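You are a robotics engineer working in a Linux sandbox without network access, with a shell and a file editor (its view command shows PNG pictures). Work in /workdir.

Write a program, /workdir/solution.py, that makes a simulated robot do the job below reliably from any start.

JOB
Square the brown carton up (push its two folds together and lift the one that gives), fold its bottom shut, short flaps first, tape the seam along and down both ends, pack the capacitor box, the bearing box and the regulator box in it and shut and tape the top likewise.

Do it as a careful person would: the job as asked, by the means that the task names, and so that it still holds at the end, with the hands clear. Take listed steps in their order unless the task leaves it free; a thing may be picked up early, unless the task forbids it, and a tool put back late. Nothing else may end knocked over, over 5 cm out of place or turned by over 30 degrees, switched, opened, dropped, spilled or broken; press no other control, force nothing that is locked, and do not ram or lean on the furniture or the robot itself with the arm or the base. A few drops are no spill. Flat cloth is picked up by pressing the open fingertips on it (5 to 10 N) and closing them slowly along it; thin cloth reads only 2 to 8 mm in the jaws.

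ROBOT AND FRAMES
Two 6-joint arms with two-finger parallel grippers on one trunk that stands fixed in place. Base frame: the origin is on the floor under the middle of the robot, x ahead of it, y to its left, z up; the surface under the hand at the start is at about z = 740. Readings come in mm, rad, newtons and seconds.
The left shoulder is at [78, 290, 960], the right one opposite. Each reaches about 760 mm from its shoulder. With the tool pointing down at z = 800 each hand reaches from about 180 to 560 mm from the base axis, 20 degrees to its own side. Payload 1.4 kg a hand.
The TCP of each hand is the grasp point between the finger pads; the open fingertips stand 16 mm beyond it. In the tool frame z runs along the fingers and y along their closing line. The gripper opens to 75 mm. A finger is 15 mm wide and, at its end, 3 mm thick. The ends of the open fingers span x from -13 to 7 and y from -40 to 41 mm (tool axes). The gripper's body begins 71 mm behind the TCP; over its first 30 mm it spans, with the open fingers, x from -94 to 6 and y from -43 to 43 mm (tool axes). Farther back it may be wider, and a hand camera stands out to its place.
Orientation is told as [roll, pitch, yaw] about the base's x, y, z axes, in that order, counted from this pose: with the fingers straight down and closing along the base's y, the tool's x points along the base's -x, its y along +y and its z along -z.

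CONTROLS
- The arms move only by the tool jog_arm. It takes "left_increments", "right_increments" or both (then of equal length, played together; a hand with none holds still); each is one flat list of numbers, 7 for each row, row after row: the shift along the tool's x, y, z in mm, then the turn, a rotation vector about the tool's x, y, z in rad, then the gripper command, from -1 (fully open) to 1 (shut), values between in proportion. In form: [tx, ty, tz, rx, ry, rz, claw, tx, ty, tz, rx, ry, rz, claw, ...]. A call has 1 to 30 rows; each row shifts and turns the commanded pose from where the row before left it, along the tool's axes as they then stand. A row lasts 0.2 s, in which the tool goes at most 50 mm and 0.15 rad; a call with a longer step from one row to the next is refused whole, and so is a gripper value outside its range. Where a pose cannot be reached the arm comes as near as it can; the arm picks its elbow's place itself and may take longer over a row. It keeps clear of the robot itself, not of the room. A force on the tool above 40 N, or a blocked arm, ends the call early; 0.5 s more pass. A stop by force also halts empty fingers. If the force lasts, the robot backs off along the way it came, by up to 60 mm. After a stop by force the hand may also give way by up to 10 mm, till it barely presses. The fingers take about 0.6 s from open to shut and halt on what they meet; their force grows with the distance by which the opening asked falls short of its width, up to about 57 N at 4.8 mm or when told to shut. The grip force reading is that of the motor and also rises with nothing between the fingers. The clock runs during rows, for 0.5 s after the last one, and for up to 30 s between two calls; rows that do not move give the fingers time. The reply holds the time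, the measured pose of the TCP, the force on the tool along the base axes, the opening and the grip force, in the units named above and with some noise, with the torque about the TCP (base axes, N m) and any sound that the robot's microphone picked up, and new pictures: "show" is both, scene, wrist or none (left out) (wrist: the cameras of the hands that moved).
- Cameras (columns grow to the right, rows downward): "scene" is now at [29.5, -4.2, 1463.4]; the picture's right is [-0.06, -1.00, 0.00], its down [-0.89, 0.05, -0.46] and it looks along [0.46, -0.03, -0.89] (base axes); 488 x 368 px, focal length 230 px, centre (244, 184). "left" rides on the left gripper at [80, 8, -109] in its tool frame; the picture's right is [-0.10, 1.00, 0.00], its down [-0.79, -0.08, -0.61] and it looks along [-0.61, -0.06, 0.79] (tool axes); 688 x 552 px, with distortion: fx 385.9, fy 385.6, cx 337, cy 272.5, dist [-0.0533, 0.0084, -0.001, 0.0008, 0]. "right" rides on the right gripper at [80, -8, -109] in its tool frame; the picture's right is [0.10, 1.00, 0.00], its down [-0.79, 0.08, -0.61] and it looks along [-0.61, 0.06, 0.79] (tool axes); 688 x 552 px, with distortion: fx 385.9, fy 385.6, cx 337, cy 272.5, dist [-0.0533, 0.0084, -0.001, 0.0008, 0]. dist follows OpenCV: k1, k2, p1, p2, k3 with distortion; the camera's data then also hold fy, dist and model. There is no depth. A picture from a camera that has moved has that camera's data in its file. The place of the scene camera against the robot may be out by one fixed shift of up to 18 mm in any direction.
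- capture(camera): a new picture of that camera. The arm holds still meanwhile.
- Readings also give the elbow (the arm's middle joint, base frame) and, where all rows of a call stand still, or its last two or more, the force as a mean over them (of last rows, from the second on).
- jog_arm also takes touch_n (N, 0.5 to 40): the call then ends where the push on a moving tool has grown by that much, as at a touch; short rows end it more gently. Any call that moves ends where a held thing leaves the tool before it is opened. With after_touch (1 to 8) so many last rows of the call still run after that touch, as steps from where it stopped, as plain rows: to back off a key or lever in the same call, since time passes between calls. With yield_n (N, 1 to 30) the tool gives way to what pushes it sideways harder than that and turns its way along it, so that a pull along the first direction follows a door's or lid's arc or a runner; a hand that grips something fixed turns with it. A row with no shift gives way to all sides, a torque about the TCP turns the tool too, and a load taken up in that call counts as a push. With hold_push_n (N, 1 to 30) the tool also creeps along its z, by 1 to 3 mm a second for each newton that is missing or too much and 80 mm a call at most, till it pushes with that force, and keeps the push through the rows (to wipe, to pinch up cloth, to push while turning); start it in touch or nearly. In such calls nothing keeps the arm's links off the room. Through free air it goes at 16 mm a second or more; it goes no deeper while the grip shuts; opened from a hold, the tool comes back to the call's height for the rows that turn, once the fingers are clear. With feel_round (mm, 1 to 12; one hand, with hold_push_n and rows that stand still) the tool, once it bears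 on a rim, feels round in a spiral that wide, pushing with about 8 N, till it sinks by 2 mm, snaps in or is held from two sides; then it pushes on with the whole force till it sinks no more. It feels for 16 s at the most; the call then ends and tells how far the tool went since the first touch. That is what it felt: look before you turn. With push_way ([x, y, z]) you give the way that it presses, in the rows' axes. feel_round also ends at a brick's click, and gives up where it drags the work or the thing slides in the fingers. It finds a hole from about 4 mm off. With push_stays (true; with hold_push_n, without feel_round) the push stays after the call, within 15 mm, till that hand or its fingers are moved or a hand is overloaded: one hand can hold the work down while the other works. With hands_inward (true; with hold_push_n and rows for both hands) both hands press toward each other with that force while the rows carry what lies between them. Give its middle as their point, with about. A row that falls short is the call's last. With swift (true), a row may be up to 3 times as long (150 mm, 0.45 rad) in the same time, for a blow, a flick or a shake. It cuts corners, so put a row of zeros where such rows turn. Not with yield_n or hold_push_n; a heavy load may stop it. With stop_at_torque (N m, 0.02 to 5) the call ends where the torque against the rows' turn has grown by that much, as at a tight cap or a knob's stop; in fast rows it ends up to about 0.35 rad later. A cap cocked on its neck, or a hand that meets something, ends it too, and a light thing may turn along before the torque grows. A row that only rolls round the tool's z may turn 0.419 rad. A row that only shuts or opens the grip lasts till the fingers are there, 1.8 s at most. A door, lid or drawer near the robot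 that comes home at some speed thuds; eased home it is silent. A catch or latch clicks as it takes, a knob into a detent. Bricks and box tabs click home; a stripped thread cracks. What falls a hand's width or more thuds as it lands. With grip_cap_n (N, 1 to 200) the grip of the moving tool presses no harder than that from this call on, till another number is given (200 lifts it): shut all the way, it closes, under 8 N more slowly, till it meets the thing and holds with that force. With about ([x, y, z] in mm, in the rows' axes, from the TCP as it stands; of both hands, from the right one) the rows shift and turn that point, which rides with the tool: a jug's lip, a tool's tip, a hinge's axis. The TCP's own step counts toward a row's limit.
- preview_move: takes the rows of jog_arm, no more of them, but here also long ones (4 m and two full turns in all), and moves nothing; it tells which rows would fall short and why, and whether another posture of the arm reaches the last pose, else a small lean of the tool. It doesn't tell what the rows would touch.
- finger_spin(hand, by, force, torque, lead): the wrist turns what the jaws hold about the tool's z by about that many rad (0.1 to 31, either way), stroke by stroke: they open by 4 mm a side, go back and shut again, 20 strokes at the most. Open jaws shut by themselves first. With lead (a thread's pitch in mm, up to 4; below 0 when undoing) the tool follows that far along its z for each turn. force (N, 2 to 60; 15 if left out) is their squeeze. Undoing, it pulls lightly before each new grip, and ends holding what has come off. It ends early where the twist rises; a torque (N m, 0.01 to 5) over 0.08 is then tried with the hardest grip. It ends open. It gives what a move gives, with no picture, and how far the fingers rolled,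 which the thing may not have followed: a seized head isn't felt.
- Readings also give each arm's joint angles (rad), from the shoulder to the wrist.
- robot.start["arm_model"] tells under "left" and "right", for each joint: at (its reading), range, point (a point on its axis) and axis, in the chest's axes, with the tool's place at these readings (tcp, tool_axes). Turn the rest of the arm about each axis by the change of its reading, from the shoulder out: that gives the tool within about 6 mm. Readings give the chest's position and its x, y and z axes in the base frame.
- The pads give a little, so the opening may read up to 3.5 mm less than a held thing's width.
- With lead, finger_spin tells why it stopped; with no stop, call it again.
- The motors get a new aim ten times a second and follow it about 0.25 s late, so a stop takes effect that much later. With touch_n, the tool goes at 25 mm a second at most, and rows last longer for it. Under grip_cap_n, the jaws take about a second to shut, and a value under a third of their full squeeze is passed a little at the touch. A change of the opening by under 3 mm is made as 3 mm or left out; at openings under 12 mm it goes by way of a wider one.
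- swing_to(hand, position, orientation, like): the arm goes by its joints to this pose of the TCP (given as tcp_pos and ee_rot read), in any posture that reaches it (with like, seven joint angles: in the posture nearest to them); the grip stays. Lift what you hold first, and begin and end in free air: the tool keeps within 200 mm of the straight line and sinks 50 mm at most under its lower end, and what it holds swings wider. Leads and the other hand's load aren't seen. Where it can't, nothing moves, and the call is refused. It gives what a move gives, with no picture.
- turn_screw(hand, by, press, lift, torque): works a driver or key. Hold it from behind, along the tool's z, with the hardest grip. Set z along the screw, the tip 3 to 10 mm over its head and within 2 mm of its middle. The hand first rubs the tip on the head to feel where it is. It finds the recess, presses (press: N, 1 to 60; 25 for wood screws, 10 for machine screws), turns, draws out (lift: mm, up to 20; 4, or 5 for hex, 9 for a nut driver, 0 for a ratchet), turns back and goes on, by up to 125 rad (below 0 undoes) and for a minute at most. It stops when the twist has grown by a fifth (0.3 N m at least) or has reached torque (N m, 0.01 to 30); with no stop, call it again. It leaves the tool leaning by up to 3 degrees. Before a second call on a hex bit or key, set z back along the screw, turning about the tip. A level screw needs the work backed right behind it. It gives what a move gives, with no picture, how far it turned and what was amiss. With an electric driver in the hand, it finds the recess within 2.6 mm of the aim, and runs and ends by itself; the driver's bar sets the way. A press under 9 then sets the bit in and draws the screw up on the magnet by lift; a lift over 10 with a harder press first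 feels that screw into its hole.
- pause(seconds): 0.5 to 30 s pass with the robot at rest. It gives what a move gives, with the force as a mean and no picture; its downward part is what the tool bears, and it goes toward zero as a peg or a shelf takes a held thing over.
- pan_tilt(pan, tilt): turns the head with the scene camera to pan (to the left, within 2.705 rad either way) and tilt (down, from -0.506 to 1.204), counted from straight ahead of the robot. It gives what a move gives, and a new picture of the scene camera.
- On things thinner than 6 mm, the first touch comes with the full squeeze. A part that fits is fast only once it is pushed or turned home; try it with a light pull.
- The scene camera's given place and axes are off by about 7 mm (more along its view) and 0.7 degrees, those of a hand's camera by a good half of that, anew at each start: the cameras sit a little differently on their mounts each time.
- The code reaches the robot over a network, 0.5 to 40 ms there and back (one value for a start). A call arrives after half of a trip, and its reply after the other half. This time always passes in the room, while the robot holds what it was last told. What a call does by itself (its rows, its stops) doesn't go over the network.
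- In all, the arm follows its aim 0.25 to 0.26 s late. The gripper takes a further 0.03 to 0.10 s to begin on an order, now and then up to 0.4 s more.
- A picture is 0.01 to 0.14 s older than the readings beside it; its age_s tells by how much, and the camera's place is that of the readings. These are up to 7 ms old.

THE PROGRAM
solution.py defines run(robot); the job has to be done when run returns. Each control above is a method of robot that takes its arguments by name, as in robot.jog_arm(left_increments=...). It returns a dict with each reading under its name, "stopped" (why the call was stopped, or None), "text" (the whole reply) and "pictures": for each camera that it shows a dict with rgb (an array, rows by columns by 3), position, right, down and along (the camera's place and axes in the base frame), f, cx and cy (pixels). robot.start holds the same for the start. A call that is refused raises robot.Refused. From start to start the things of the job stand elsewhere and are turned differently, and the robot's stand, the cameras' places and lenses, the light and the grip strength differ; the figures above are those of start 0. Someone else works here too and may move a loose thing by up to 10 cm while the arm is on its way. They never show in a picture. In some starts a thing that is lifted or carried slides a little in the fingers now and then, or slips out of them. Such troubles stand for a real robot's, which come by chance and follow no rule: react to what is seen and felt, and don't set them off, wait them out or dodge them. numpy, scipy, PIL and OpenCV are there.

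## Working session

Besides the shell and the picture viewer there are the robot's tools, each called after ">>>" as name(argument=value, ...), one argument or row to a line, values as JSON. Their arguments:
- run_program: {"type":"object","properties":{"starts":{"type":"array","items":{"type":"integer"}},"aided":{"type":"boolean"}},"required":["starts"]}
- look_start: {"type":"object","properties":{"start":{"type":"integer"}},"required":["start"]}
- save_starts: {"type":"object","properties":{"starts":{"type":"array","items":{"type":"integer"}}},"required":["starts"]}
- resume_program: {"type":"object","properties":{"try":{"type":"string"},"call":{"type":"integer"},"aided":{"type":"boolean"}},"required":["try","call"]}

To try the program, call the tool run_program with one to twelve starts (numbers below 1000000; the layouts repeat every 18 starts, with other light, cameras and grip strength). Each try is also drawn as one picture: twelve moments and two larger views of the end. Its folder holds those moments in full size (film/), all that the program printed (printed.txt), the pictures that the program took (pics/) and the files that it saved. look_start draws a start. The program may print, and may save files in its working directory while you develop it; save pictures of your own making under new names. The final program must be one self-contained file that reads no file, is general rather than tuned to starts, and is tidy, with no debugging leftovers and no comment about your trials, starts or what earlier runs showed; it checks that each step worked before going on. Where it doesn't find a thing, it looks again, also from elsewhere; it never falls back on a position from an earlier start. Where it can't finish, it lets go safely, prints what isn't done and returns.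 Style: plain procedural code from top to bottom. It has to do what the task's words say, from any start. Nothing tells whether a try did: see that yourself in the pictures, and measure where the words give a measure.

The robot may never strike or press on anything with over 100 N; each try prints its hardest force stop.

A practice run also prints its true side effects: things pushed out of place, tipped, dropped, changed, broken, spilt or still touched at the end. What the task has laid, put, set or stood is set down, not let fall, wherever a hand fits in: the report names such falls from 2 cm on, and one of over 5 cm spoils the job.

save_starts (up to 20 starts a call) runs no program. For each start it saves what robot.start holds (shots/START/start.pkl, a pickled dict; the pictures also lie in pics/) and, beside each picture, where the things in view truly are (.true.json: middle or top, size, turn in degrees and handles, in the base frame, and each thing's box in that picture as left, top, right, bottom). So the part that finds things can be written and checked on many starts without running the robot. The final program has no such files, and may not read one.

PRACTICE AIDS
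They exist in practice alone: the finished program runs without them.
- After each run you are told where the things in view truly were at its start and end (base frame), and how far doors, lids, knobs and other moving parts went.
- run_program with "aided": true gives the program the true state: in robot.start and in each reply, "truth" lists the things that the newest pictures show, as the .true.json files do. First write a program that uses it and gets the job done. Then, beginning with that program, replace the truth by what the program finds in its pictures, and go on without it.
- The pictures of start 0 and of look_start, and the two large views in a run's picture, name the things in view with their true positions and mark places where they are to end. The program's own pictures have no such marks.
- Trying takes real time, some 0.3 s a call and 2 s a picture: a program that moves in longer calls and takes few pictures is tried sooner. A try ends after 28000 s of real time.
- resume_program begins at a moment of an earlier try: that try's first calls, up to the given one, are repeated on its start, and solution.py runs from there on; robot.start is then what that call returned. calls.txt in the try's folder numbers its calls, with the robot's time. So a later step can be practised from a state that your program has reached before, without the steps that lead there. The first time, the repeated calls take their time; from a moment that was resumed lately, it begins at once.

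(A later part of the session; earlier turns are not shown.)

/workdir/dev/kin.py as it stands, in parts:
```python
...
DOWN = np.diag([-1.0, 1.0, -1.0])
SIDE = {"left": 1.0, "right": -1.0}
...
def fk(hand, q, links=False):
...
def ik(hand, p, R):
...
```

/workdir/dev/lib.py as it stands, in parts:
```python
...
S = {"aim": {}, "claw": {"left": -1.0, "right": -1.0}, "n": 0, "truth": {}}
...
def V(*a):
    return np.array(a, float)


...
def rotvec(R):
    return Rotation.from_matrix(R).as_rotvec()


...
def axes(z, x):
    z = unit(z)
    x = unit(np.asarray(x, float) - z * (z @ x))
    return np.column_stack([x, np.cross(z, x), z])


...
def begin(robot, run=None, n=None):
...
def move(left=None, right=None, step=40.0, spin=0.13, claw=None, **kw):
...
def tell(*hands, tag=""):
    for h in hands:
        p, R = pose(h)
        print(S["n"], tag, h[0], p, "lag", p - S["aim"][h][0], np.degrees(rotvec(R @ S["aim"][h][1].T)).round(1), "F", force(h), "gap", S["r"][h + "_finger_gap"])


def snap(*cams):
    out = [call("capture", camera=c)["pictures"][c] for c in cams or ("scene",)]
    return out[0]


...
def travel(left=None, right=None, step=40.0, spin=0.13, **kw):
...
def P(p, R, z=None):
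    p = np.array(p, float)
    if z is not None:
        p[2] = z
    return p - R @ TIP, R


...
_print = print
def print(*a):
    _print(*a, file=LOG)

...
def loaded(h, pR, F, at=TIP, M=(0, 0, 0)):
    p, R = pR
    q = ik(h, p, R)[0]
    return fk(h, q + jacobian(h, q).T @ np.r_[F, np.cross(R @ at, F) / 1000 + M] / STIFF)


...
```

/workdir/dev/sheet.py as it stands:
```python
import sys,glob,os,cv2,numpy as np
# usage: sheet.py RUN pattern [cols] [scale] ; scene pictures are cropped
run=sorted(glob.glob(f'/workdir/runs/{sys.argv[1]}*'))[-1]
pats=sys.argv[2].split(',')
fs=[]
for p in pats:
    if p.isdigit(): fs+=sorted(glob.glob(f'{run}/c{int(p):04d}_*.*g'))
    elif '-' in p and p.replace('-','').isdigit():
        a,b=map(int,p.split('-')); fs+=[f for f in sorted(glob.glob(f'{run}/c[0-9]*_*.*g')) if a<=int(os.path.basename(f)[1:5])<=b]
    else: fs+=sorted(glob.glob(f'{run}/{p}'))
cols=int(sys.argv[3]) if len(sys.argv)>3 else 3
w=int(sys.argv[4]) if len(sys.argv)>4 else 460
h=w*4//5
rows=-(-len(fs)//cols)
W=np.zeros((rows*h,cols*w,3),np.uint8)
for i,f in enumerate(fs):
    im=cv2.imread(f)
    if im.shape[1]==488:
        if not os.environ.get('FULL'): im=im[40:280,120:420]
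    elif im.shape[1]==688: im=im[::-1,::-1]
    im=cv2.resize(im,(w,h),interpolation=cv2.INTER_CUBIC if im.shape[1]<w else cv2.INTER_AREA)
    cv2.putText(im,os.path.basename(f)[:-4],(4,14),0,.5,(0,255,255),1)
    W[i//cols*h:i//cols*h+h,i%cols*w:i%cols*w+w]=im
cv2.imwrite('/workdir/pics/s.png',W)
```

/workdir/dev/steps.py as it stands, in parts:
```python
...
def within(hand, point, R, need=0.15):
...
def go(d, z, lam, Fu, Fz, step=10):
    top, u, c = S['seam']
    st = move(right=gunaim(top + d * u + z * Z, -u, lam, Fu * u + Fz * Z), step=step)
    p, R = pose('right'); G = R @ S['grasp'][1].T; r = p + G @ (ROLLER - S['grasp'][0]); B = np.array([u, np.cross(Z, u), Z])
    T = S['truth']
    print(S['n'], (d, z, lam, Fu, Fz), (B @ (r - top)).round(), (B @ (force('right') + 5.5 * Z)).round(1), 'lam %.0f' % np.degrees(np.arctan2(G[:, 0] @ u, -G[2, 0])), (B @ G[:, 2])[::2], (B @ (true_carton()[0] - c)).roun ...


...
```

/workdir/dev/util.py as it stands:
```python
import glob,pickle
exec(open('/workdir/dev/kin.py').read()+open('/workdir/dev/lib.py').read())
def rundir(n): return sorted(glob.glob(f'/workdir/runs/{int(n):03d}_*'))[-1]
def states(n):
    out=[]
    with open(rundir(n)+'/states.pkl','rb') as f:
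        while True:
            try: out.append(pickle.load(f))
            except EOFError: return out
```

View /workdir/pics/s.png

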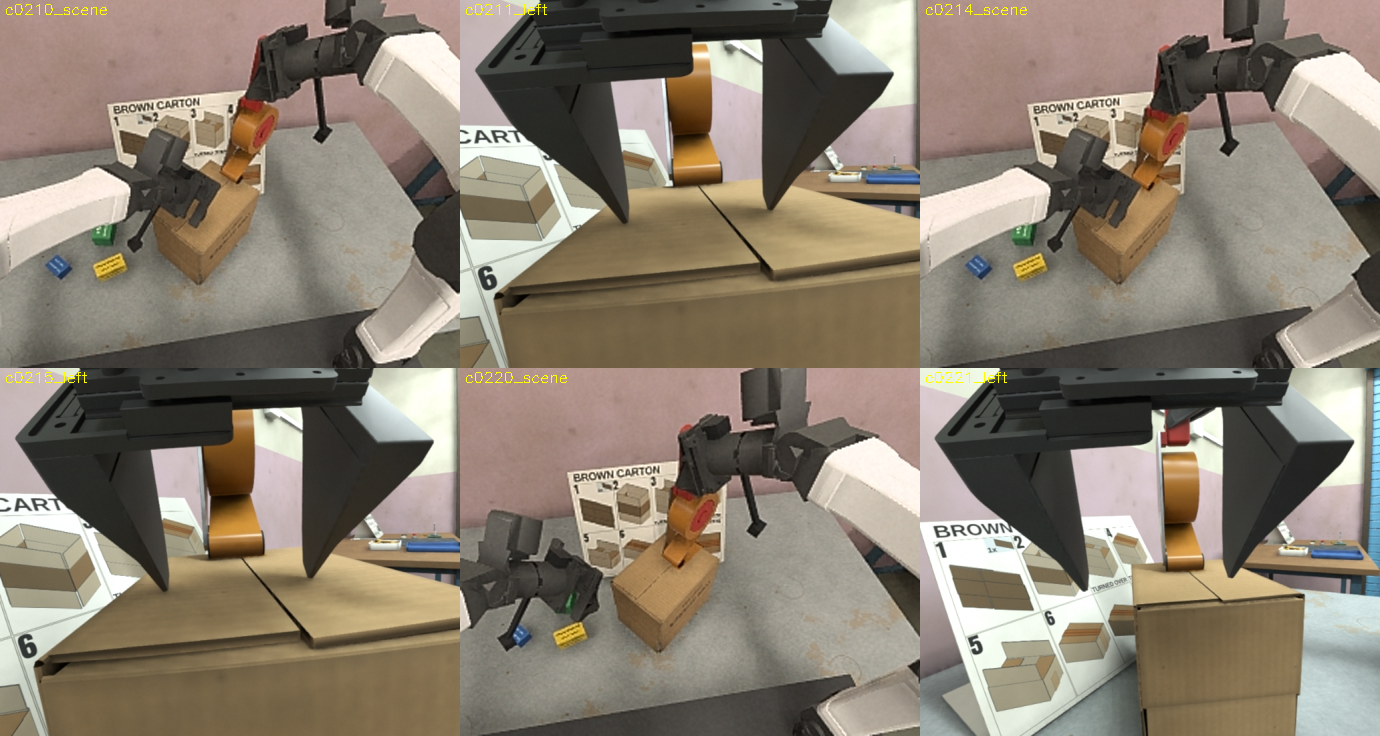

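```bash
cd /workdir/dev
cat > e21.py <<'E'
def run(robot):
    begin(robot,'040_start17',221)
    top,u,c=S['seam']; n=np.cross(Z,u)
    travel(within('left',top-90*u+110*n+10*Z,axes(-Z+.35*u-.3*n,-u+n)))
    go(20,12,3,0,-3); go(20,25,3,0,0); snap('left'); go(20,45,10,0,0); snap('left','scene');  go(20,80,20,0,0); snap('left','scene')
    go(30,25,20,0,0); go(30,12,20,0,-5); go(0,12,20,-1,-5); go(-30,12,20,-1,-5); snap('left')
E
./mk steps.py e21.py
```

```text
dry end 236
```

>>> resume_program(
  try="040_start17",
  call=221,
  aided=true,
)

```text
start 17: the program ran to its end; ended at 358 s after 15 calls; force stops 0; side effects: pk gun is still touched; picture: runs/041_start17/film.png
truly, at the start (base frame, mm): brown carton middle [290.0, -25.0, 742.0], turned -90.0 degrees; capacitor box middle [392.0, 158.0, 758.0], turned -68.0 degrees; brown carton inside top [245.0, -25.0, 818.0], turned -90.0 degrees; bearing box middle [414.0, 297.0, 754.0], turned 44.0 degrees; regulator box middle [501.0, 176.0, 762.0], turned 169.0 degrees; brown carton left wall middle [290.0, 10.0, 748.0], turned to 2.0 degrees (shut 90.0, open 0.0); brown carton front bottom flap middle [201.0, -25.0, 742.0], turned to 0.0 degrees (shut 90.0, open 0.0); brown carton left bottom flap middle [205.0, 10.0, 748.0], turned to 0.0 degrees (shut 90.0, open 0.0); brown carton back wall middle [290.0, -175.0, 751.0], turned to 178.0 degrees (shut 90.0, open 0.0); brown carton back bottom flap middle [201.0, -175.0, 751.0], turned to 0.0 degrees (shut 90.0, open 0.0); brown carton left top flap middle [375.0, 10.0, 748.0], turned to 0.0 degrees (shut 90.0, open 0.0); brown carton front top flap middle [379.0, -25.0, 742.0], turned to 0.0 degrees (shut 90.0, open 0.0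); brown carton back top flap middle [379.0, -175.0, 751.0], turned to 0.0 degrees (shut 90.0, open 0.0); carton leaflet middle [669.0, -100.0, 873.0], turned -90.0 degrees; red tape gun middle [304.0, -466.0, 769.0], turned 10.0 degrees
truly, at the end (base frame, mm): brown carton middle [383.0, -145.0, 866.0], turned -49.0 degrees; capacitor box middle [390.0, 161.0, 758.0], turned -72.0 degrees; brown carton inside top [441.0, -95.0, 911.0], turned -49.0 degrees; bearing box middle [414.0, 297.0, 754.0], turned 44.0 degrees; regulator box middle [501.0, 176.0, 762.0], turned 169.0 degrees; red tape gun middle [424.0, -65.0, 1081.0], turned -46.0 degrees; brown carton left bottom flap middle [394.0, -43.0, 909.0], turned to 95.6 degrees (shut 90.0, open 0.0); brown carton back bottom flap middle [475.0, -75.0, 917.0], turned to 90.7 degrees (shut 90.0, open 0.0); brown carton back wall middle [503.0, -50.0, 866.0], turned to 92.6 degrees (shut 90.0, open 0.0); brown carton left wall middle [370.0, -13.0, 866.0], turned to 87.4 degrees (shut 90.0, open 0.0); brown carton front bottom flap middle [412.0, -120.0, 917.0], turned to 90.5 degrees (shut 90.0, open 0.0); brown carton back top flap middle [503.0, -51.0, 778.0], turned to 1.3 degrees (shut 90.0, open 0.0); brown carton left top flap middle [370.0, -12.0, 782.0], turned to -1.3 degrees (shut 90.0, open 0.0); brown carton right wall middle [516.0, -182.0, 866.0], turned to 87.4 degrees (shut 90.0, open 0.0); brown carton front top flap middle [383.0, -145.0, 778.0], turned to 0.5 degrees (shut 90.0, open 0.0); carton leaflet middle [670.0, -100.0, 873.0], turned -90.0 degrees
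truly, parts that move: brown carton left wall turns from 90 (shut) to 0 (open) degrees: 2 at the start, 2 to 87.4 on the way, 87.4 at the end; brown carton front bottom flap turns from 90 (shut) to 0 (open) degrees: 0 at the start, 0 to 90.5 on the way, 90.5 at the end; brown carton left bottom flap turns from 90 (shut) to 0 (open) degrees: 0 at the start, 0 to 95.6 on the way, 95.6 at the end; brown carton back wall turns from 90 (shut) to 0 (open) degrees: 178 at the start, 92.6 to 178 on the way, 92.6 at the end; brown carton back bottom flap turns from 90 (shut) to 0 (open) degrees: 0 at the start, 0 to 90.7 on the way, 90.7 at the end; brown carton left top flap turns from 90 (shut) to 0 (open) degrees: 0 at the start, -1.3 to 0 on the way, -1.3 at the end; brown carton front top flap turns from 90 (shut) to 0 (open) degrees: 0 at the start, 0 to 0.5 on the way, 0.5 at the end; brown carton back top flap turns from 90 (shut) to 0 (open) degrees: 0 at the start, 0 to 1.4 on the way, 1.3 at the end
```

```bash
cd /workdir; ./l; python3 dev/sheet.py 041 185-290 3 460
```

```text
/workdir/runs/041_start17
223 (20, 12, 3, 0, -3) [25.  3. 12.] [-0.7 -2.7 -0.2] lam 4 [-0.01 -0.01] [-0. -0.  0.] [90, 91]
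224 (20, 25, 3, 0, 0) [22.  6. 29.] [ 0.2 -1.8 -0.9] lam 4 [-0.   -0.03] [-0. -0.  0.] [90, 91]
226 (20, 45, 10, 0, 0) [20. 10. 47.] [1.7 2.6 2.2] lam 10 [-0.   -0.03] [-0. -0.  0.] [90, 91]
229 (20, 80, 20, 0, 0) [20. 10. 85.] [0.3 2.8 2.5] lam 20 [-0.   -0.03] [-0. -0.  0.] [90, 91]
232 (30, 25, 20, 0, 0) [30.  8. 31.] [-0.4  2.3  3.8] lam 20 [-0.01 -0.02] [-0. -0.  0.] [90, 91]
233 (30, 12, 20, 0, -5) [28.  3. 12.] [0.5 2.5 7.3] lam 20 [ 0. -0.] [-0. -0.  0.] [90, 91]
  ## 234 ['heard: rip']
234 (0, 12, 20, -1, -5) [-7.  7. 12.] [1.9 1.4 6.2] lam 19 [ 0.01 -0.01] [-0. -0.  0.] [90, 91]
  ## 235 ['heard: rip']
235 (-30, 12, 20, -1, -5) [-38.   8.  13.] [1.8 0.9 5.6] lam 19 [ 0.01 -0.02] [-0. -0.  0.] [90, 91]
```

View /workdir/pics/s.png

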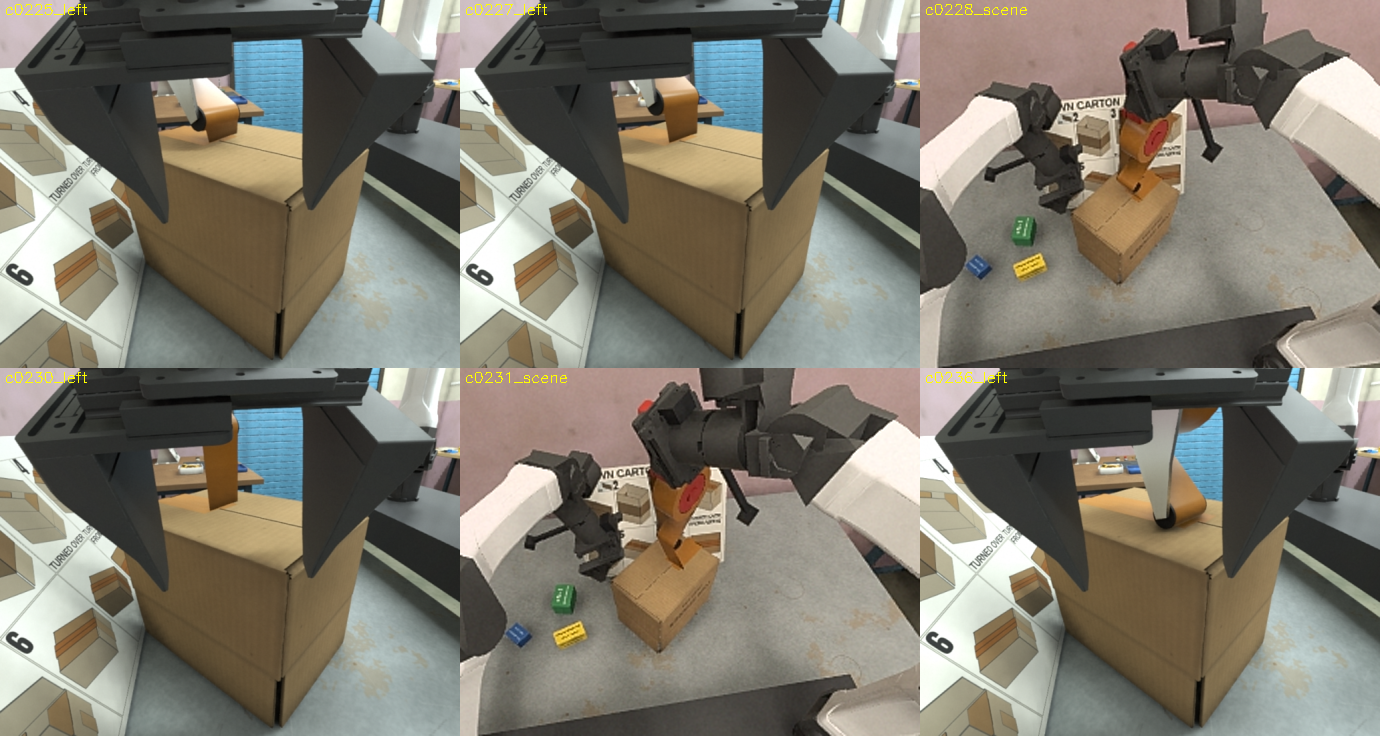

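```bash
cd /workdir/dev
cat > e22.py <<'E'
def run(robot):
    begin(robot,'041_start17',236)
    top,u,c=S['seam']; n=np.cross(Z,u)
    travel(P(V(400,170,880),axes(V(.1,-1,-.8),-Z)))
    go(-70,12,30,-1,-5); go(-105,12,45,-1,-4); go(-116,10,48,0,-2); snap('left'); go(-122,2,50,0,0); go(-120,-15,50,0,0); go(-117,-35,50,0,0);go(-114,-55,50,0,0); snap('left','scene')
    go(-114,-55,40,0,0); go(-114,-55,30,0,0); snap('left'); go(-114,-55,15,0,0); go(-118,-55,0,0,0); snap('left'); go(-160,-55,0,0,0); snap('left')
E
./mk steps.py e22.py
```

```text
dry end 255
```

>>> resume_program(
  try="041_start17",
  call=236,
  aided=true,
)

```text
start 17: the program ran to its end; ended at 376 s after 19 calls; force stops 0; side effects: pk gun is still touched; picture: runs/042_start17/film.png
truly, at the start (base frame, mm): brown carton middle [290.0, -25.0, 742.0], turned -90.0 degrees; capacitor box middle [392.0, 158.0, 758.0], turned -68.0 degrees; brown carton inside top [245.0, -25.0, 818.0], turned -90.0 degrees; bearing box middle [414.0, 297.0, 754.0], turned 44.0 degrees; regulator box middle [501.0, 176.0, 762.0], turned 169.0 degrees; brown carton left wall middle [290.0, 10.0, 748.0], turned to 2.0 degrees (shut 90.0, open 0.0); brown carton front bottom flap middle [201.0, -25.0, 742.0], turned to 0.0 degrees (shut 90.0, open 0.0); brown carton left bottom flap middle [205.0, 10.0, 748.0], turned to 0.0 degrees (shut 90.0, open 0.0); brown carton back wall middle [290.0, -175.0, 751.0], turned to 178.0 degrees (shut 90.0, open 0.0); brown carton back bottom flap middle [201.0, -175.0, 751.0], turned to 0.0 degrees (shut 90.0, open 0.0); brown carton left top flap middle [375.0, 10.0, 748.0], turned to 0.0 degrees (shut 90.0, open 0.0); brown carton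 front top flap middle [379.0, -25.0, 742.0], turned to 0.0 degrees (shut 90.0, open 0.0); brown carton back top flap middle [379.0, -175.0, 751.0], turned to 0.0 degrees (shut 90.0, open 0.0); carton leaflet middle [669.0, -100.0, 873.0], turned -90.0 degrees; red tape gun middle [304.0, -466.0, 769.0], turned 10.0 degrees
truly, at the end (base frame, mm): brown carton middle [385.0, -164.0, 866.0], turned -45.0 degrees; capacitor box middle [390.0, 161.0, 758.0], turned -72.0 degrees; bearing box middle [414.0, 297.0, 754.0], turned 44.0 degrees; regulator box middle [501.0, 176.0, 762.0], turned 169.0 degrees; red tape gun middle [377.0, -7.0, 1014.0], turned 52.0 degrees; brown carton left bottom flap middle [389.0, -61.0, 909.0], turned to 95.6 degrees (shut 90.0, open 0.0); brown carton left wall middle [363.0, -33.0, 866.0], turned to 87.4 degrees (shut 90.0, open 0.0); brown carton back bottom flap middle [471.0, -88.0, 917.0], turned to 90.6 degrees (shut 90.0, open 0.0); brown carton front bottom flap middle [412.0, -137.0, 917.0], turned to 90.4 degrees (shut 90.0, open 0.0); brown carton left top flap middle [363.0, -32.0, 782.0], turned to -1.2 degrees (shut 90.0, open 0.0); brown carton back wall middle [499.0, -61.0, 866.0], turned to 92.6 degrees (shut 90.0, open 0.0); brown carton back top flap middle [498.0, -62.0, 778.0], turned to 1.2 degrees (shut 90.0, open 0.0); brown carton front top flap middle [385.0, -164.0, 778.0], turned to 0.5 degrees (shut 90.0, open 0.0); carton leaflet middle [670.0, -100.0, 873.0], turned -90.0 degrees
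truly, parts that move: brown carton left wall turns from 90 (shut) to 0 (open) degrees: 2 at the start, 2 to 87.4 on the way, 87.4 at the end; brown carton front bottom flap turns from 90 (shut) to 0 (open) degrees: 0 at the start, 0 to 90.5 on the way, 90.4 at the end; brown carton left bottom flap turns from 90 (shut) to 0 (open) degrees: 0 at the start, 0 to 95.6 on the way, 95.6 at the end; brown carton back wall turns from 90 (shut) to 0 (open) degrees: 178 at the start, 92.6 to 178 on the way, 92.6 at the end; brown carton back bottom flap turns from 90 (shut) to 0 (open) degrees: 0 at the start, 0 to 90.7 on the way, 90.6 at the end; brown carton left top flap turns from 90 (shut) to 0 (open) degrees: 0 at the start, -1.3 to 0 on the way, -1.2 at the end; brown carton front top flap turns from 90 (shut) to 0 (open) degrees: 0 at the start, 0 to 0.5 on the way, 0.5 at the end; brown carton back top flap turns from 90 (shut) to 0 (open) degrees: 0 at the start, 0 to 1.4 on the way, 1.2 at the end
```

```bash
cd /workdir; ./l; python3 dev/sheet.py 042 185-290 3 460
```

```text
/workdir/runs/042_start17
  ## 238 ['heard: rip, rip']
238 (-70, 12, 30, -1, -5) [-79.  10.  19.] [ 1.3 -1.7  5.6] lam 28 [ 0.01 -0.04] [-0. -0.  0.] [90, 91]
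  ## 239 ['heard: rip']
239 (-105, 12, 45, -1, -4) [-109.    8.   20.] [ 2.5 -0.9  6. ] lam 44 [ 0.   -0.04] [-0. -0.  0.] [90, 91]
240 (-116, 10, 48, 0, -2) [-111.    3.   21.] [ 0.2 -0.5  5.9] lam 48 [-0.01 -0.03] [-0. -0.  0.] [90, 91]
242 (-122, 2, 50, 0, 0) [-114.    2.   21.] [ 1.7 -1.2  3.8] lam 51 [-0.02 -0.03] [-0. -0.  0.] [90, 91]
243 (-120, -15, 50, 0, 0) [-121.    6.   -1.] [ 0.3 -0.3  2.9] lam 49 [-0.02 -0.05] [ 5. -5.  0.] [90, 91]
244 (-117, -35, 50, 0, 0) [-121.    5.  -24.] [-1.5  0.7  3.3] lam 49 [-0.01 -0.04] [ 5. -5.  0.] [90, 91]
245 (-114, -55, 50, 0, 0) [-120.    7.  -46.] [-2.7  1.3  2.8] lam 49 [-0.01 -0.05] [ 6. -5.  0.] [90, 91]
248 (-114, -55, 40, 0, 0) [-120.   10.  -50.] [-2.6  2.4  1.3] lam 40 [-0.01 -0.04] [ 6. -6.  0.] [90, 91]
249 (-114, -55, 30, 0, 0) [-123.   16.  -48.] [-1.6  0.9  1.3] lam 29 [ 0.   -0.05] [ 10. -11.   0.] [90, 91]
  ## 251 ['heard: snap']
251 (-114, -55, 15, 0, 0) [-131.   27.  -36.] [-2.3  1.   3. ] lam 13 [ 0.01 -0.09] [ 10. -11.   0.] [90, 91]
252 (-118, -55, 0, 0, 0) [-137.   31.  -26.] [-2.4  1.2  5.1] lam -2 [ 0.02 -0.11] [ 10. -11.   0.] [90, 91]
254 (-160, -55, 0, 0, 0) [-162.   18.  -37.] [-0.   0.3  2.7] lam -0 [ 0.01 -0.07] [ 10. -11.   0.] [90, 91]
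```

View /workdir/pics/s.png

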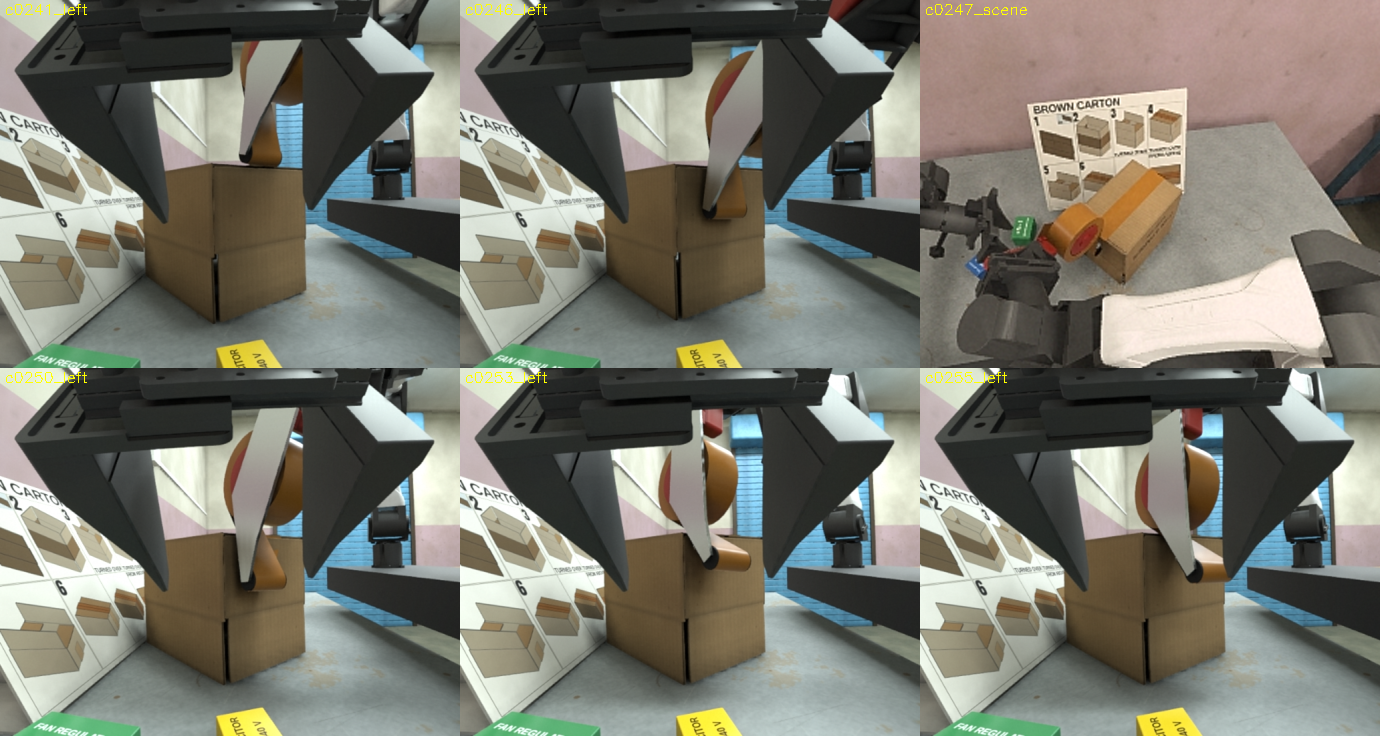

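```bash
cd /workdir/dev
cat > e22.py <<'E'
def run(robot):
    begin(robot,'041_start17',236)
    top,u,c=S['seam']; n=np.cross(Z,u)
    R=axes(-Z-.6*n+.8*u,-Z)
    move(within('left',top-50*u+90*n+30*Z,R),claw=1); move(within('left',top-10*u+58*n+20*Z,R)); move(loaded('left',within('left',top-10*u+58*n+4*Z,R),-12*Z),step=10); tell('left')
    go(-70,12,30,-1,-5); go(-100,12,40,-1,-5); go(-116,12,45,0,-3); go(-122,8,50,1,-2); go(-123,0,52,3,-1); go(-123,-15,52,4,0); go(-123,-35,52,4,0);go(-123,-60,52,4,0); snap('left','scene'); tell('left')
    for lam in (45,40,35,30,25,20): go(-123,-60,lam,4,0)
    go(-170,-55,20,0,0); snap('left','scene')
E
./mk steps.py e22.py
```

```text
dry end 258
```

>>> resume_program(
  try="041_start17",
  call=236,
  aided=true,
)

```text
start 17: the program ran to its end; ended at 377 s after 22 calls; force stops 0; side effects: spares back bottom is still touched; pk gun is still touched; picture: runs/043_start17/film.png
truly, at the start (base frame, mm): brown carton middle [290.0, -25.0, 742.0], turned -90.0 degrees; capacitor box middle [392.0, 158.0, 758.0], turned -68.0 degrees; brown carton inside top [245.0, -25.0, 818.0], turned -90.0 degrees; bearing box middle [414.0, 297.0, 754.0], turned 44.0 degrees; regulator box middle [501.0, 176.0, 762.0], turned 169.0 degrees; brown carton left wall middle [290.0, 10.0, 748.0], turned to 2.0 degrees (shut 90.0, open 0.0); brown carton front bottom flap middle [201.0, -25.0, 742.0], turned to 0.0 degrees (shut 90.0, open 0.0); brown carton left bottom flap middle [205.0, 10.0, 748.0], turned to 0.0 degrees (shut 90.0, open 0.0); brown carton back wall middle [290.0, -175.0, 751.0], turned to 178.0 degrees (shut 90.0, open 0.0); brown carton back bottom flap middle [201.0, -175.0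, 751.0], turned to 0.0 degrees (shut 90.0, open 0.0); brown carton left top flap middle [375.0, 10.0, 748.0], turned to 0.0 degrees (shut 90.0, open 0.0); brown carton front top flap middle [379.0, -25.0, 742.0], turned to 0.0 degrees (shut 90.0, open 0.0); brown carton back top flap middle [379.0, -175.0, 751.0], turned to 0.0 degrees (shut 90.0, open 0.0); carton leaflet middle [669.0, -100.0, 873.0], turned -90.0 degrees; red tape gun middle [304.0, -466.0, 769.0], turned 10.0 degrees
truly, at the end (base frame, mm): capacitor box middle [390.0, 161.0, 758.0], turned -72.0 degrees; brown carton inside top [441.0, -96.0, 911.0], turned -49.0 degrees; bearing box middle [414.0, 297.0, 754.0], turned 44.0 degrees; regulator box middle [501.0, 176.0, 762.0], turned 169.0 degrees; brown carton back bottom flap middle [474.0, -75.0, 917.0], turned to 90.6 degrees (shut 90.0, open 0.0); brown carton back wall middle [503.0, -50.0, 866.0], turned to 92.6 degrees (shut 90.0, open 0.0); red tape gun middle [366.0, 15.0, 1046.0], turned -39.0 degrees; brown carton left bottom flap middle [394.0, -43.0, 909.0], turned to 95.6 degrees (shut 90.0, open 0.0); brown carton front bottom flap middle [412.0, -121.0, 917.0], turned to 90.5 degrees (shut 90.0, open 0.0); brown carton left wall middle [370.0, -13.0, 866.0], turned to 87.4 degrees (shut 90.0, open 0.0); brown carton back top flap middle [503.0, -51.0, 778.0], turned to 1.1 degrees (shut 90.0, open 0.0); brown carton right wall middle [516.0, -183.0, 866.0], turned to 87.4 degrees (shut 90.0, open 0.0); brown carton left top flap middle [370.0, -13.0, 782.0], turned to -1.2 degrees (shut 90.0, open 0.0); carton leaflet middle [670.0, -100.0, 873.0], turned -90.0 degrees
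truly, parts that move: brown carton left wall turns from 90 (shut) to 0 (open) degrees: 2 at the start, 2 to 87.4 on the way, 87.4 at the end; brown carton front bottom flap turns from 90 (shut) to 0 (open) degrees: 0 at the start, 0 to 90.5 on the way, 90.5 at the end; brown carton left bottom flap turns from 90 (shut) to 0 (open) degrees: 0 at the start, 0 to 95.6 on the way, 95.6 at the end; brown carton back wall turns from 90 (shut) to 0 (open) degrees: 178 at the start, 92.6 to 178 on the way, 92.6 at the end; brown carton back bottom flap turns from 90 (shut) to 0 (open) degrees: 0 at the start, 0 to 90.6 on the way, 90.6 at the end; brown carton left top flap turns from 90 (shut) to 0 (open) degrees: 0 at the start, -1.3 to 0 on the way, -1.2 at the end; brown carton front top flap turns from 90 (shut) to 0 (open) degrees: 0 at the start, -0.2 to 1.1 on the way, 0.5 at the end; brown carton back top flap turns from 90 (shut) to 0 (open) degrees: 0 at the start, 0 to 2 on the way, 1.1 at the end
```

```bash
cd /workdir; ./l; python3 dev/sheet.py 043 185-290 2 460
```

```text
/workdir/runs/043_start17
239  l [473.6 -34.5 936.7] lag [ 21.66 -26.06  69.92] [-9.8 -7.9 -1.6] F [-2.3  2.3 13.9] gap 0.0
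  ## 240 ['heard: rip, rip']
240 (-70, 12, 30, -1, -5) [-80.  11.  19.] [ 1.5 -1.7  5.9] lam 28 [ 0.01 -0.05] [ 0. -1.  0.] [90, 91]
  ## 241 ['right hand out of reach, approached as far as the arm can: row 3 (row 3: the arm would meet the other arm; short by 9.0 mm and 0.017 rad)']
241 (-100, 12, 40, -1, -5) [-85.  10.  19.] [ 0.7 -2.4  6.1] lam 31 [ 0.   -0.04] [ 0. -1.  0.] [90, 91]
  ## 242 ['right hand out of reach, approached as far as the arm can: row 1 (row 1: the arm would meet the other arm; short by 9.0 mm and 0.035 rad)']
242 (-116, 12, 45, 0, -3) [-85.  10.  19.] [ 2.  -2.   4.7] lam 31 [ 0.   -0.04] [ 0. -1.  0.] [90, 91]
  ## 243 ['right hand out of reach, approached as far as the arm can: row 1 (row 1: the arm would meet the other arm; short by 10.0 mm and 0.035 rad)']
243 (-122, 8, 50, 1, -2) [-85.  10.  19.] [ 1.9 -1.8  5.8] lam 31 [ 0.   -0.04] [ 0. -1.  0.] [90, 91]
  ## 244 ['right hand out of reach, approached as far as the arm can: row 1 (row 1: the arm would meet the other arm; short by 10.0 mm and 0.052 rad)']
244 (-123, 0, 52, 3, -1) [-85.  10.  19.] [ 0.8 -2.3  6.4] lam 31 [ 0.   -0.04] [ 0. -1.  0.] [90, 91]
  ## 245 ['right hand out of reach, approached as far as the arm can: row 1 (row 1: the arm would meet the other arm; short by 9.0 mm and 0.052 rad)']
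245 (-123, -15, 52, 4, 0) [-85.  10.  19.] [ 1.5 -1.4  5.9] lam 31 [ 0.   -0.04] [ 0. -1.  0.] [90, 91]
  ## 246 ['right hand out of reach, approached as far as the arm can: row 1 (row 1: the arm would meet the other arm; short by 10.0 mm and 0.052 rad)']
246 (-123, -35, 52, 4, 0) [-85.  10.  19.] [ 1.4 -2.5  6.6] lam 31 [ 0.   -0.04] [ 0. -1.  0.] [90, 91]
  ## 247 ['right hand out of reach, approached as far as the arm can: row 1 (row 1: the arm would meet the other arm; short by 10.0 mm and 0.052 rad)']
247 (-123, -60, 52, 4, 0) [-85.  10.  19.] [ 1.7 -2.1  5.3] lam 31 [ 0.   -0.04] [ 0. -1.  0.] [90, 91]
249  l [473.5 -34.5 936.8] lag [ 21.56 -26.06  70.02] [-9.8 -7.9 -1.6] F [-2.7  1.8 12.6] gap 0.0
  ## 250 ['right hand out of reach, approached as far as the arm can: row 1 (row 1: the arm would meet the other arm; short by 9.0 mm and 0.035 rad)']
250 (-123, -60, 45, 4, 0) [-85.  10.  19.] [ 1.5 -1.8  5.4] lam 31 [ 0.   -0.04] [ 0. -1.  0.] [90, 91]
  ## 251 ['right hand out of reach, approached as far as the arm can: row 1 (row 1: the arm would meet the other arm; short by 10.0 mm and 0.035 rad)']
251 (-123, -60, 40, 4, 0) [-85.  10.  19.] [ 1.8 -1.4  5.6] lam 31 [ 0.   -0.04] [ 0. -1.  0.] [90, 91]
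  ## 252 ['right hand out of reach, approached as far as the arm can: row 1 (row 1: the arm would meet the other arm; short by 8.0 mm and 0.035 rad)']
252 (-123, -60, 35, 4, 0) [-85.  10.  20.] [ 1.2 -1.3  6.4] lam 31 [-0.   -0.04] [ 0. -1.  0.] [90, 91]
  ## 253 ['right hand out of reach, approached as far as the arm can: row 1 (row 1: the arm would meet the other arm; short by 10.0 mm and 0.035 rad)']
253 (-123, -60, 30, 4, 0) [-85.  10.  20.] [ 1.2 -1.2  5.7] lam 31 [-0.   -0.04] [ 0. -1.  0.] [90, 91]
254 (-123, -60, 25, 4, 0) [-74.  33.  19.] [-0.4 -0.9 13.4] lam 32 [-0.09 -0.18] [ 0. -1.  0.] [90, 91]
255 (-123, -60, 20, 4, 0) [-73.  39.  19.] [-3.6 -4.3 12.8] lam 28 [-0.09 -0.19] [-0.  1.  0.] [90, 91]
  ## 256 ['right hand out of reach, approached as far as the arm can: row 5 (row 5: the arm would meet the other arm; short by 10.0 mm and 0.017 rad)', 'heard: snap']
256 (-170, -55, 20, 0, 0) [-127.   35.  -16.] [-1.2  1.2 10.1] lam 22 [-0.05 -0.13] [ 0. -0.  0.] [90, 91]
```

View /workdir/pics/s.png

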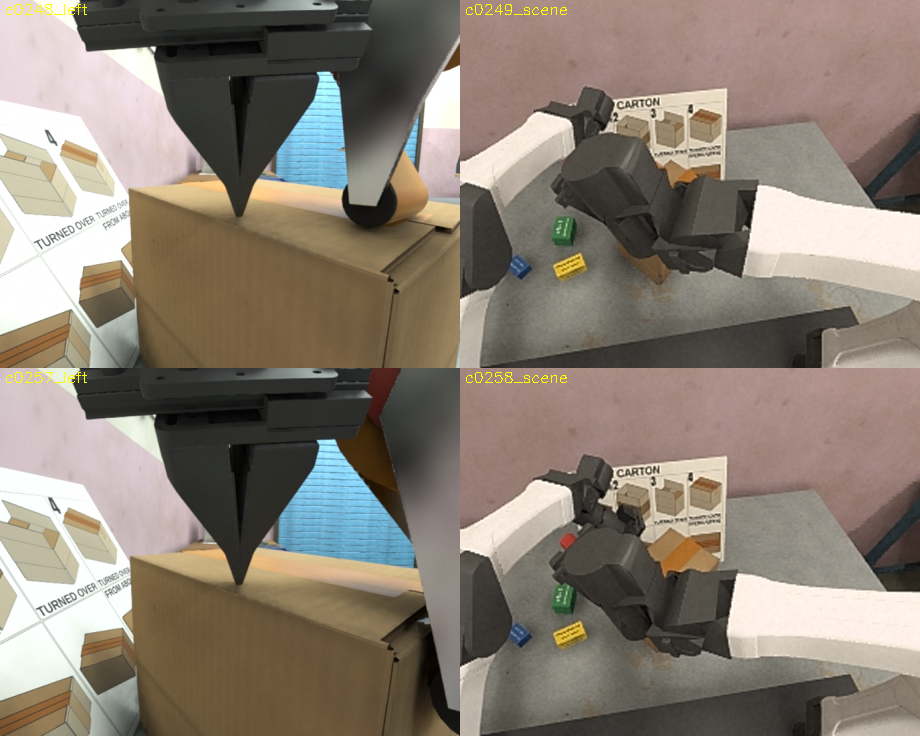

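```bash
cd /workdir/dev
cat > t1.py <<'E'
exec(open('util.py').read())
for n,ks in ((43,(241,256)),(42,(243,245))):
  for k,name,s,_ in states(n):
    if k in ks:
        top,u,c=s['seam']; B=np.array([u,np.cross(Z,u),Z])
        for h in SIDE:
          for q in (ik(h,*s['aim'][h])[0],np.delete(s['r'][h+'_joint angles'],2))[:1+(h=='left' and n==43)]:
            p,R,L=fk(h,q,True)
            _print(k,h,q,[(B@(x-top)).round().tolist() for x in (*L[1:],p-R@V(44,0,71),p,p+R@V(80,0,-109))],L[3].round())
E
python3 t1.py
cat > e23.py <<'E'
def run(robot):
    begin(robot)
    travel((V(330,300,950),DOWN),(V(330,-300,950),DOWN),claw=1)
    def rows(h,ws):
        out=[]; p,R=S['aim'][h]
        for q,Q in ws:
            out+=[*(R.T@(q-p)),*rotvec(R.T@Q),1.0]; p,R=q,Q
        return [float(x) for x in out]
    r=robot.preview_move(left_increments=rows('left',[(V(330,300-10*i,950),DOWN) for i in range(1,31)]),right_increments=rows('right',[(V(330,-300+10*i,950),DOWN) for i in range(1,31)]))
    print(r['text'])
    r=robot.preview_move(right_increments=rows('right',[(V(330-10*i,-300+10*i,950),DOWN) for i in range(1,31)]))
    print(r['text'])
E
./mk steps.py e23.py 2>&1 | tail -2
```

```text
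241 left [ 0.55  0.81  1.17  0.88  1.04 -0.78] [[-350.0, 33.0, 223.0], [-113.0, 109.0, 181.0], [-93.0, 115.0, 110.0], [-57.0, 76.0, 31.0], [-62.0, 65.0, -52.0], [-163.0, 142.0, -5.0]] [ 470.   48. 1028.]
241 left [ 0.55  0.73  1.1   0.82  0.96 -0.78] [[-366.0, 29.0, 239.0], [-126.0, 106.0, 234.0], [-92.0, 117.0, 169.0], [-41.0, 76.0, 100.0], [-28.0, 64.0, 19.0], [-135.0, 144.0, 42.0]] [ 472.   49. 1088.]
241 right [ 1.09 -0.05  1.77  0.3   2.19 -0.33] [[-99.0, -417.0, 305.0], [-192.0, -184.0, 328.0], [-216.0, -122.0, 296.0], [-191.0, -36.0, 263.0], [-152.0, 8.0, 203.0], [-145.0, -125.0, 180.0]] [ 210.  -13. 1215.]
256 left [ 0.55  0.81  1.17  0.88  1.04 -0.78] [[-350.0, 33.0, 223.0], [-113.0, 109.0, 181.0], [-93.0, 115.0, 110.0], [-57.0, 76.0, 31.0], [-62.0, 65.0, -52.0], [-163.0, 142.0, -5.0]] [ 470.   48. 1028.]
256 left [ 0.55  0.73  1.1   0.82  0.95 -0.78] [[-365.0, 30.0, 239.0], [-126.0, 108.0, 234.0], [-92.0, 118.0, 168.0], [-40.0, 77.0, 100.0], [-28.0, 65.0, 18.0], [-135.0, 144.0, 41.0]] [ 473.   50. 1087.]
256 right [ 1.1  -0.04  1.89  0.11  2.19 -0.18] [[-101.0, -413.0, 305.0], [-196.0, -180.0, 295.0], [-222.0, -117.0, 266.0], [-198.0, -30.0, 236.0], [-166.0, 18.0, 176.0], [-169.0, -112.0, 140.0]] [ 210.   -5. 1185.]
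243 left [ 0.05  0.27  2.01  0.68  0.69 -1.34] [[-489.0, 35.0, 296.0], [-335.0, 198.0, 182.0], [-325.0, 208.0, 110.0], [-264.0, 165.0, 50.0], [-241.0, 149.0, -28.0], [-352.0, 227.0, -23.0]] [ 389.  285. 1028.]
243 right [ 1.38  0.19  1.78  0.07  2.64 -0.5 ] [[-141.0, -367.0, 301.0], [-296.0, -172.0, 261.0], [-337.0, -120.0, 227.0], [-297.0, -36.0, 206.0], [-238.0, 6.0, 164.0], [-231.0, -127.0, 141.0]] [ 133.   79. 1145.]
245 left [ 0.05  0.27  2.01  0.68  0.69 -1.34] [[-489.0, 35.0, 296.0], [-335.0, 198.0, 182.0], [-325.0, 208.0, 110.0], [-264.0, 165.0, 50.0], [-241.0, 149.0, -28.0], [-352.0, 227.0, -23.0]] [ 389.  285. 1028.]
245 right [ 1.37  0.22  1.91 -0.1   2.62 -0.51] [[-145.0, -360.0, 299.0], [-291.0, -171.0, 220.0], [-332.0, -119.0, 187.0], [-292.0, -35.0, 166.0], [-233.0, 8.0, 124.0], [-226.0, -125.0, 101.0]] [ 137.   76. 1105.]

dry end 1
```

>>> run_program(
  starts=[17],
  aided=true,
)

```text
start 17: the program ran to its end; ended at 2 s after 3 calls; force stops 0; side effects: none; picture: runs/044_start17/film.png
truly, at the start (base frame, mm): brown carton middle [290.0, -25.0, 742.0], turned -90.0 degrees; capacitor box middle [392.0, 158.0, 758.0], turned -68.0 degrees; brown carton inside top [245.0, -25.0, 818.0], turned -90.0 degrees; bearing box middle [414.0, 297.0, 754.0], turned 44.0 degrees; regulator box middle [501.0, 176.0, 762.0], turned 169.0 degrees; brown carton left wall middle [290.0, 10.0, 748.0], turned to 2.0 degrees (shut 90.0, open 0.0); brown carton front bottom flap middle [201.0, -25.0, 742.0], turned to 0.0 degrees (shut 90.0, open 0.0); brown carton left bottom flap middle [205.0, 10.0, 748.0], turned to 0.0 degrees (shut 90.0, open 0.0); brown carton back wall middle [290.0, -175.0, 751.0], turned to 178.0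 degrees (shut 90.0, open 0.0); brown carton back bottom flap middle [201.0, -175.0, 751.0], turned to 0.0 degrees (shut 90.0, open 0.0); brown carton left top flap middle [375.0, 10.0, 748.0], turned to 0.0 degrees (shut 90.0, open 0.0); brown carton front top flap middle [379.0, -25.0, 742.0], turned to 0.0 degrees (shut 90.0, open 0.0); brown carton back top flap middle [379.0, -175.0, 751.0], turned to 0.0 degrees (shut 90.0, open 0.0); carton leaflet middle [669.0, -100.0, 873.0], turned -90.0 degrees; red tape gun middle [304.0, -466.0, 769.0], turned 10.0 degrees
truly, at the end (base frame, mm): brown carton middle [290.0, -25.0, 742.0], turned -90.0 degrees; capacitor box middle [392.0, 158.0, 758.0], turned -68.0 degrees; brown carton inside top [245.0, -25.0, 818.0], turned -90.0 degrees; bearing box middle [414.0, 297.0, 754.0], turned 44.0 degrees; regulator box middle [501.0, 176.0, 762.0], turned 169.0 degrees; brown carton right wall middle [290.0, -210.0, 744.0], turned to 2.0 degrees (shut 90.0, open 0.0); brown carton right top flap middle [375.0, -210.0, 744.0], turned to -0.0 degrees (shut 90.0, open 0.0); brown carton back wall middle [290.0, -175.0, 751.0], turned to 178.0 degrees (shut 90.0, open 0.0); brown carton back top flap middle [379.0, -175.0, 751.0], turned to 0.0 degrees (shut 90.0, open 0.0); red tape gun middle [304.0, -466.0, 769.0], turned 10.0 degrees; brown carton back bottom flap middle [201.0, -175.0, 751.0], turned to 0.0 degrees (shut 90.0, open 0.0); brown carton front top flap middle [379.0, -25.0, 742.0], turned to 0.0 degrees (shut 90.0, open 0.0); brown carton left wall middle [290.0, 10.0, 748.0], turned to 2.0 degrees (shut 90.0, open 0.0); brown carton left top flap middle [375.0, 10.0, 748.0], turned to 0.0 degrees (shut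 90.0, open 0.0); brown carton front bottom flap middle [201.0, -25.0, 742.0], turned to 0.0 degrees (shut 90.0, open 0.0); brown carton left bottom flap middle [205.0, 10.0, 748.0], turned to 0.0 degrees (shut 90.0, open 0.0)
truly, parts that move: brown carton left wall turns from 90 (shut) to 0 (open) degrees: 2 at the start, 2 to 2 on the way, 2 at the end; brown carton front bottom flap turns from 90 (shut) to 0 (open) degrees: 0 at the start, 0 to 0 on the way, 0 at the end; brown carton left bottom flap turns from 90 (shut) to 0 (open) degrees: 0 at the start, 0 to 0 on the way, 0 at the end; brown carton back wall turns from 90 (shut) to 0 (open) degrees: 178 at the start, 178 to 178 on the way, 178 at the end; brown carton back bottom flap turns from 90 (shut) to 0 (open) degrees: 0 at the start, 0 to 0 on the way, 0 at the end; brown carton left top flap turns from 90 (shut) to 0 (open) degrees: 0 at the start, 0 to 0 on the way, 0 at the end; brown carton front top flap turns from 90 (shut) to 0 (open) degrees: 0 at the start, 0 to 0 on the way, 0 at the end; brown carton back top flap turns from 90 (shut) to 0 (open) degrees: 0 at the start, 0 to 0 on the way, 0 at the end
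```

```bash
cd /workdir; ./l | cut -c1-1200
```

```text
/workdir/runs/044_start17
every row is in reach
right hand would fall short: row 28, 29, 30 (row 28: the arm would meet the robot's body; short by 13.0 mm and 0.0 rad; no clear posture reaches the last pose from here; it does with the tool turned by [0.0, 0.524, 0.0] rad about the base axes)
```

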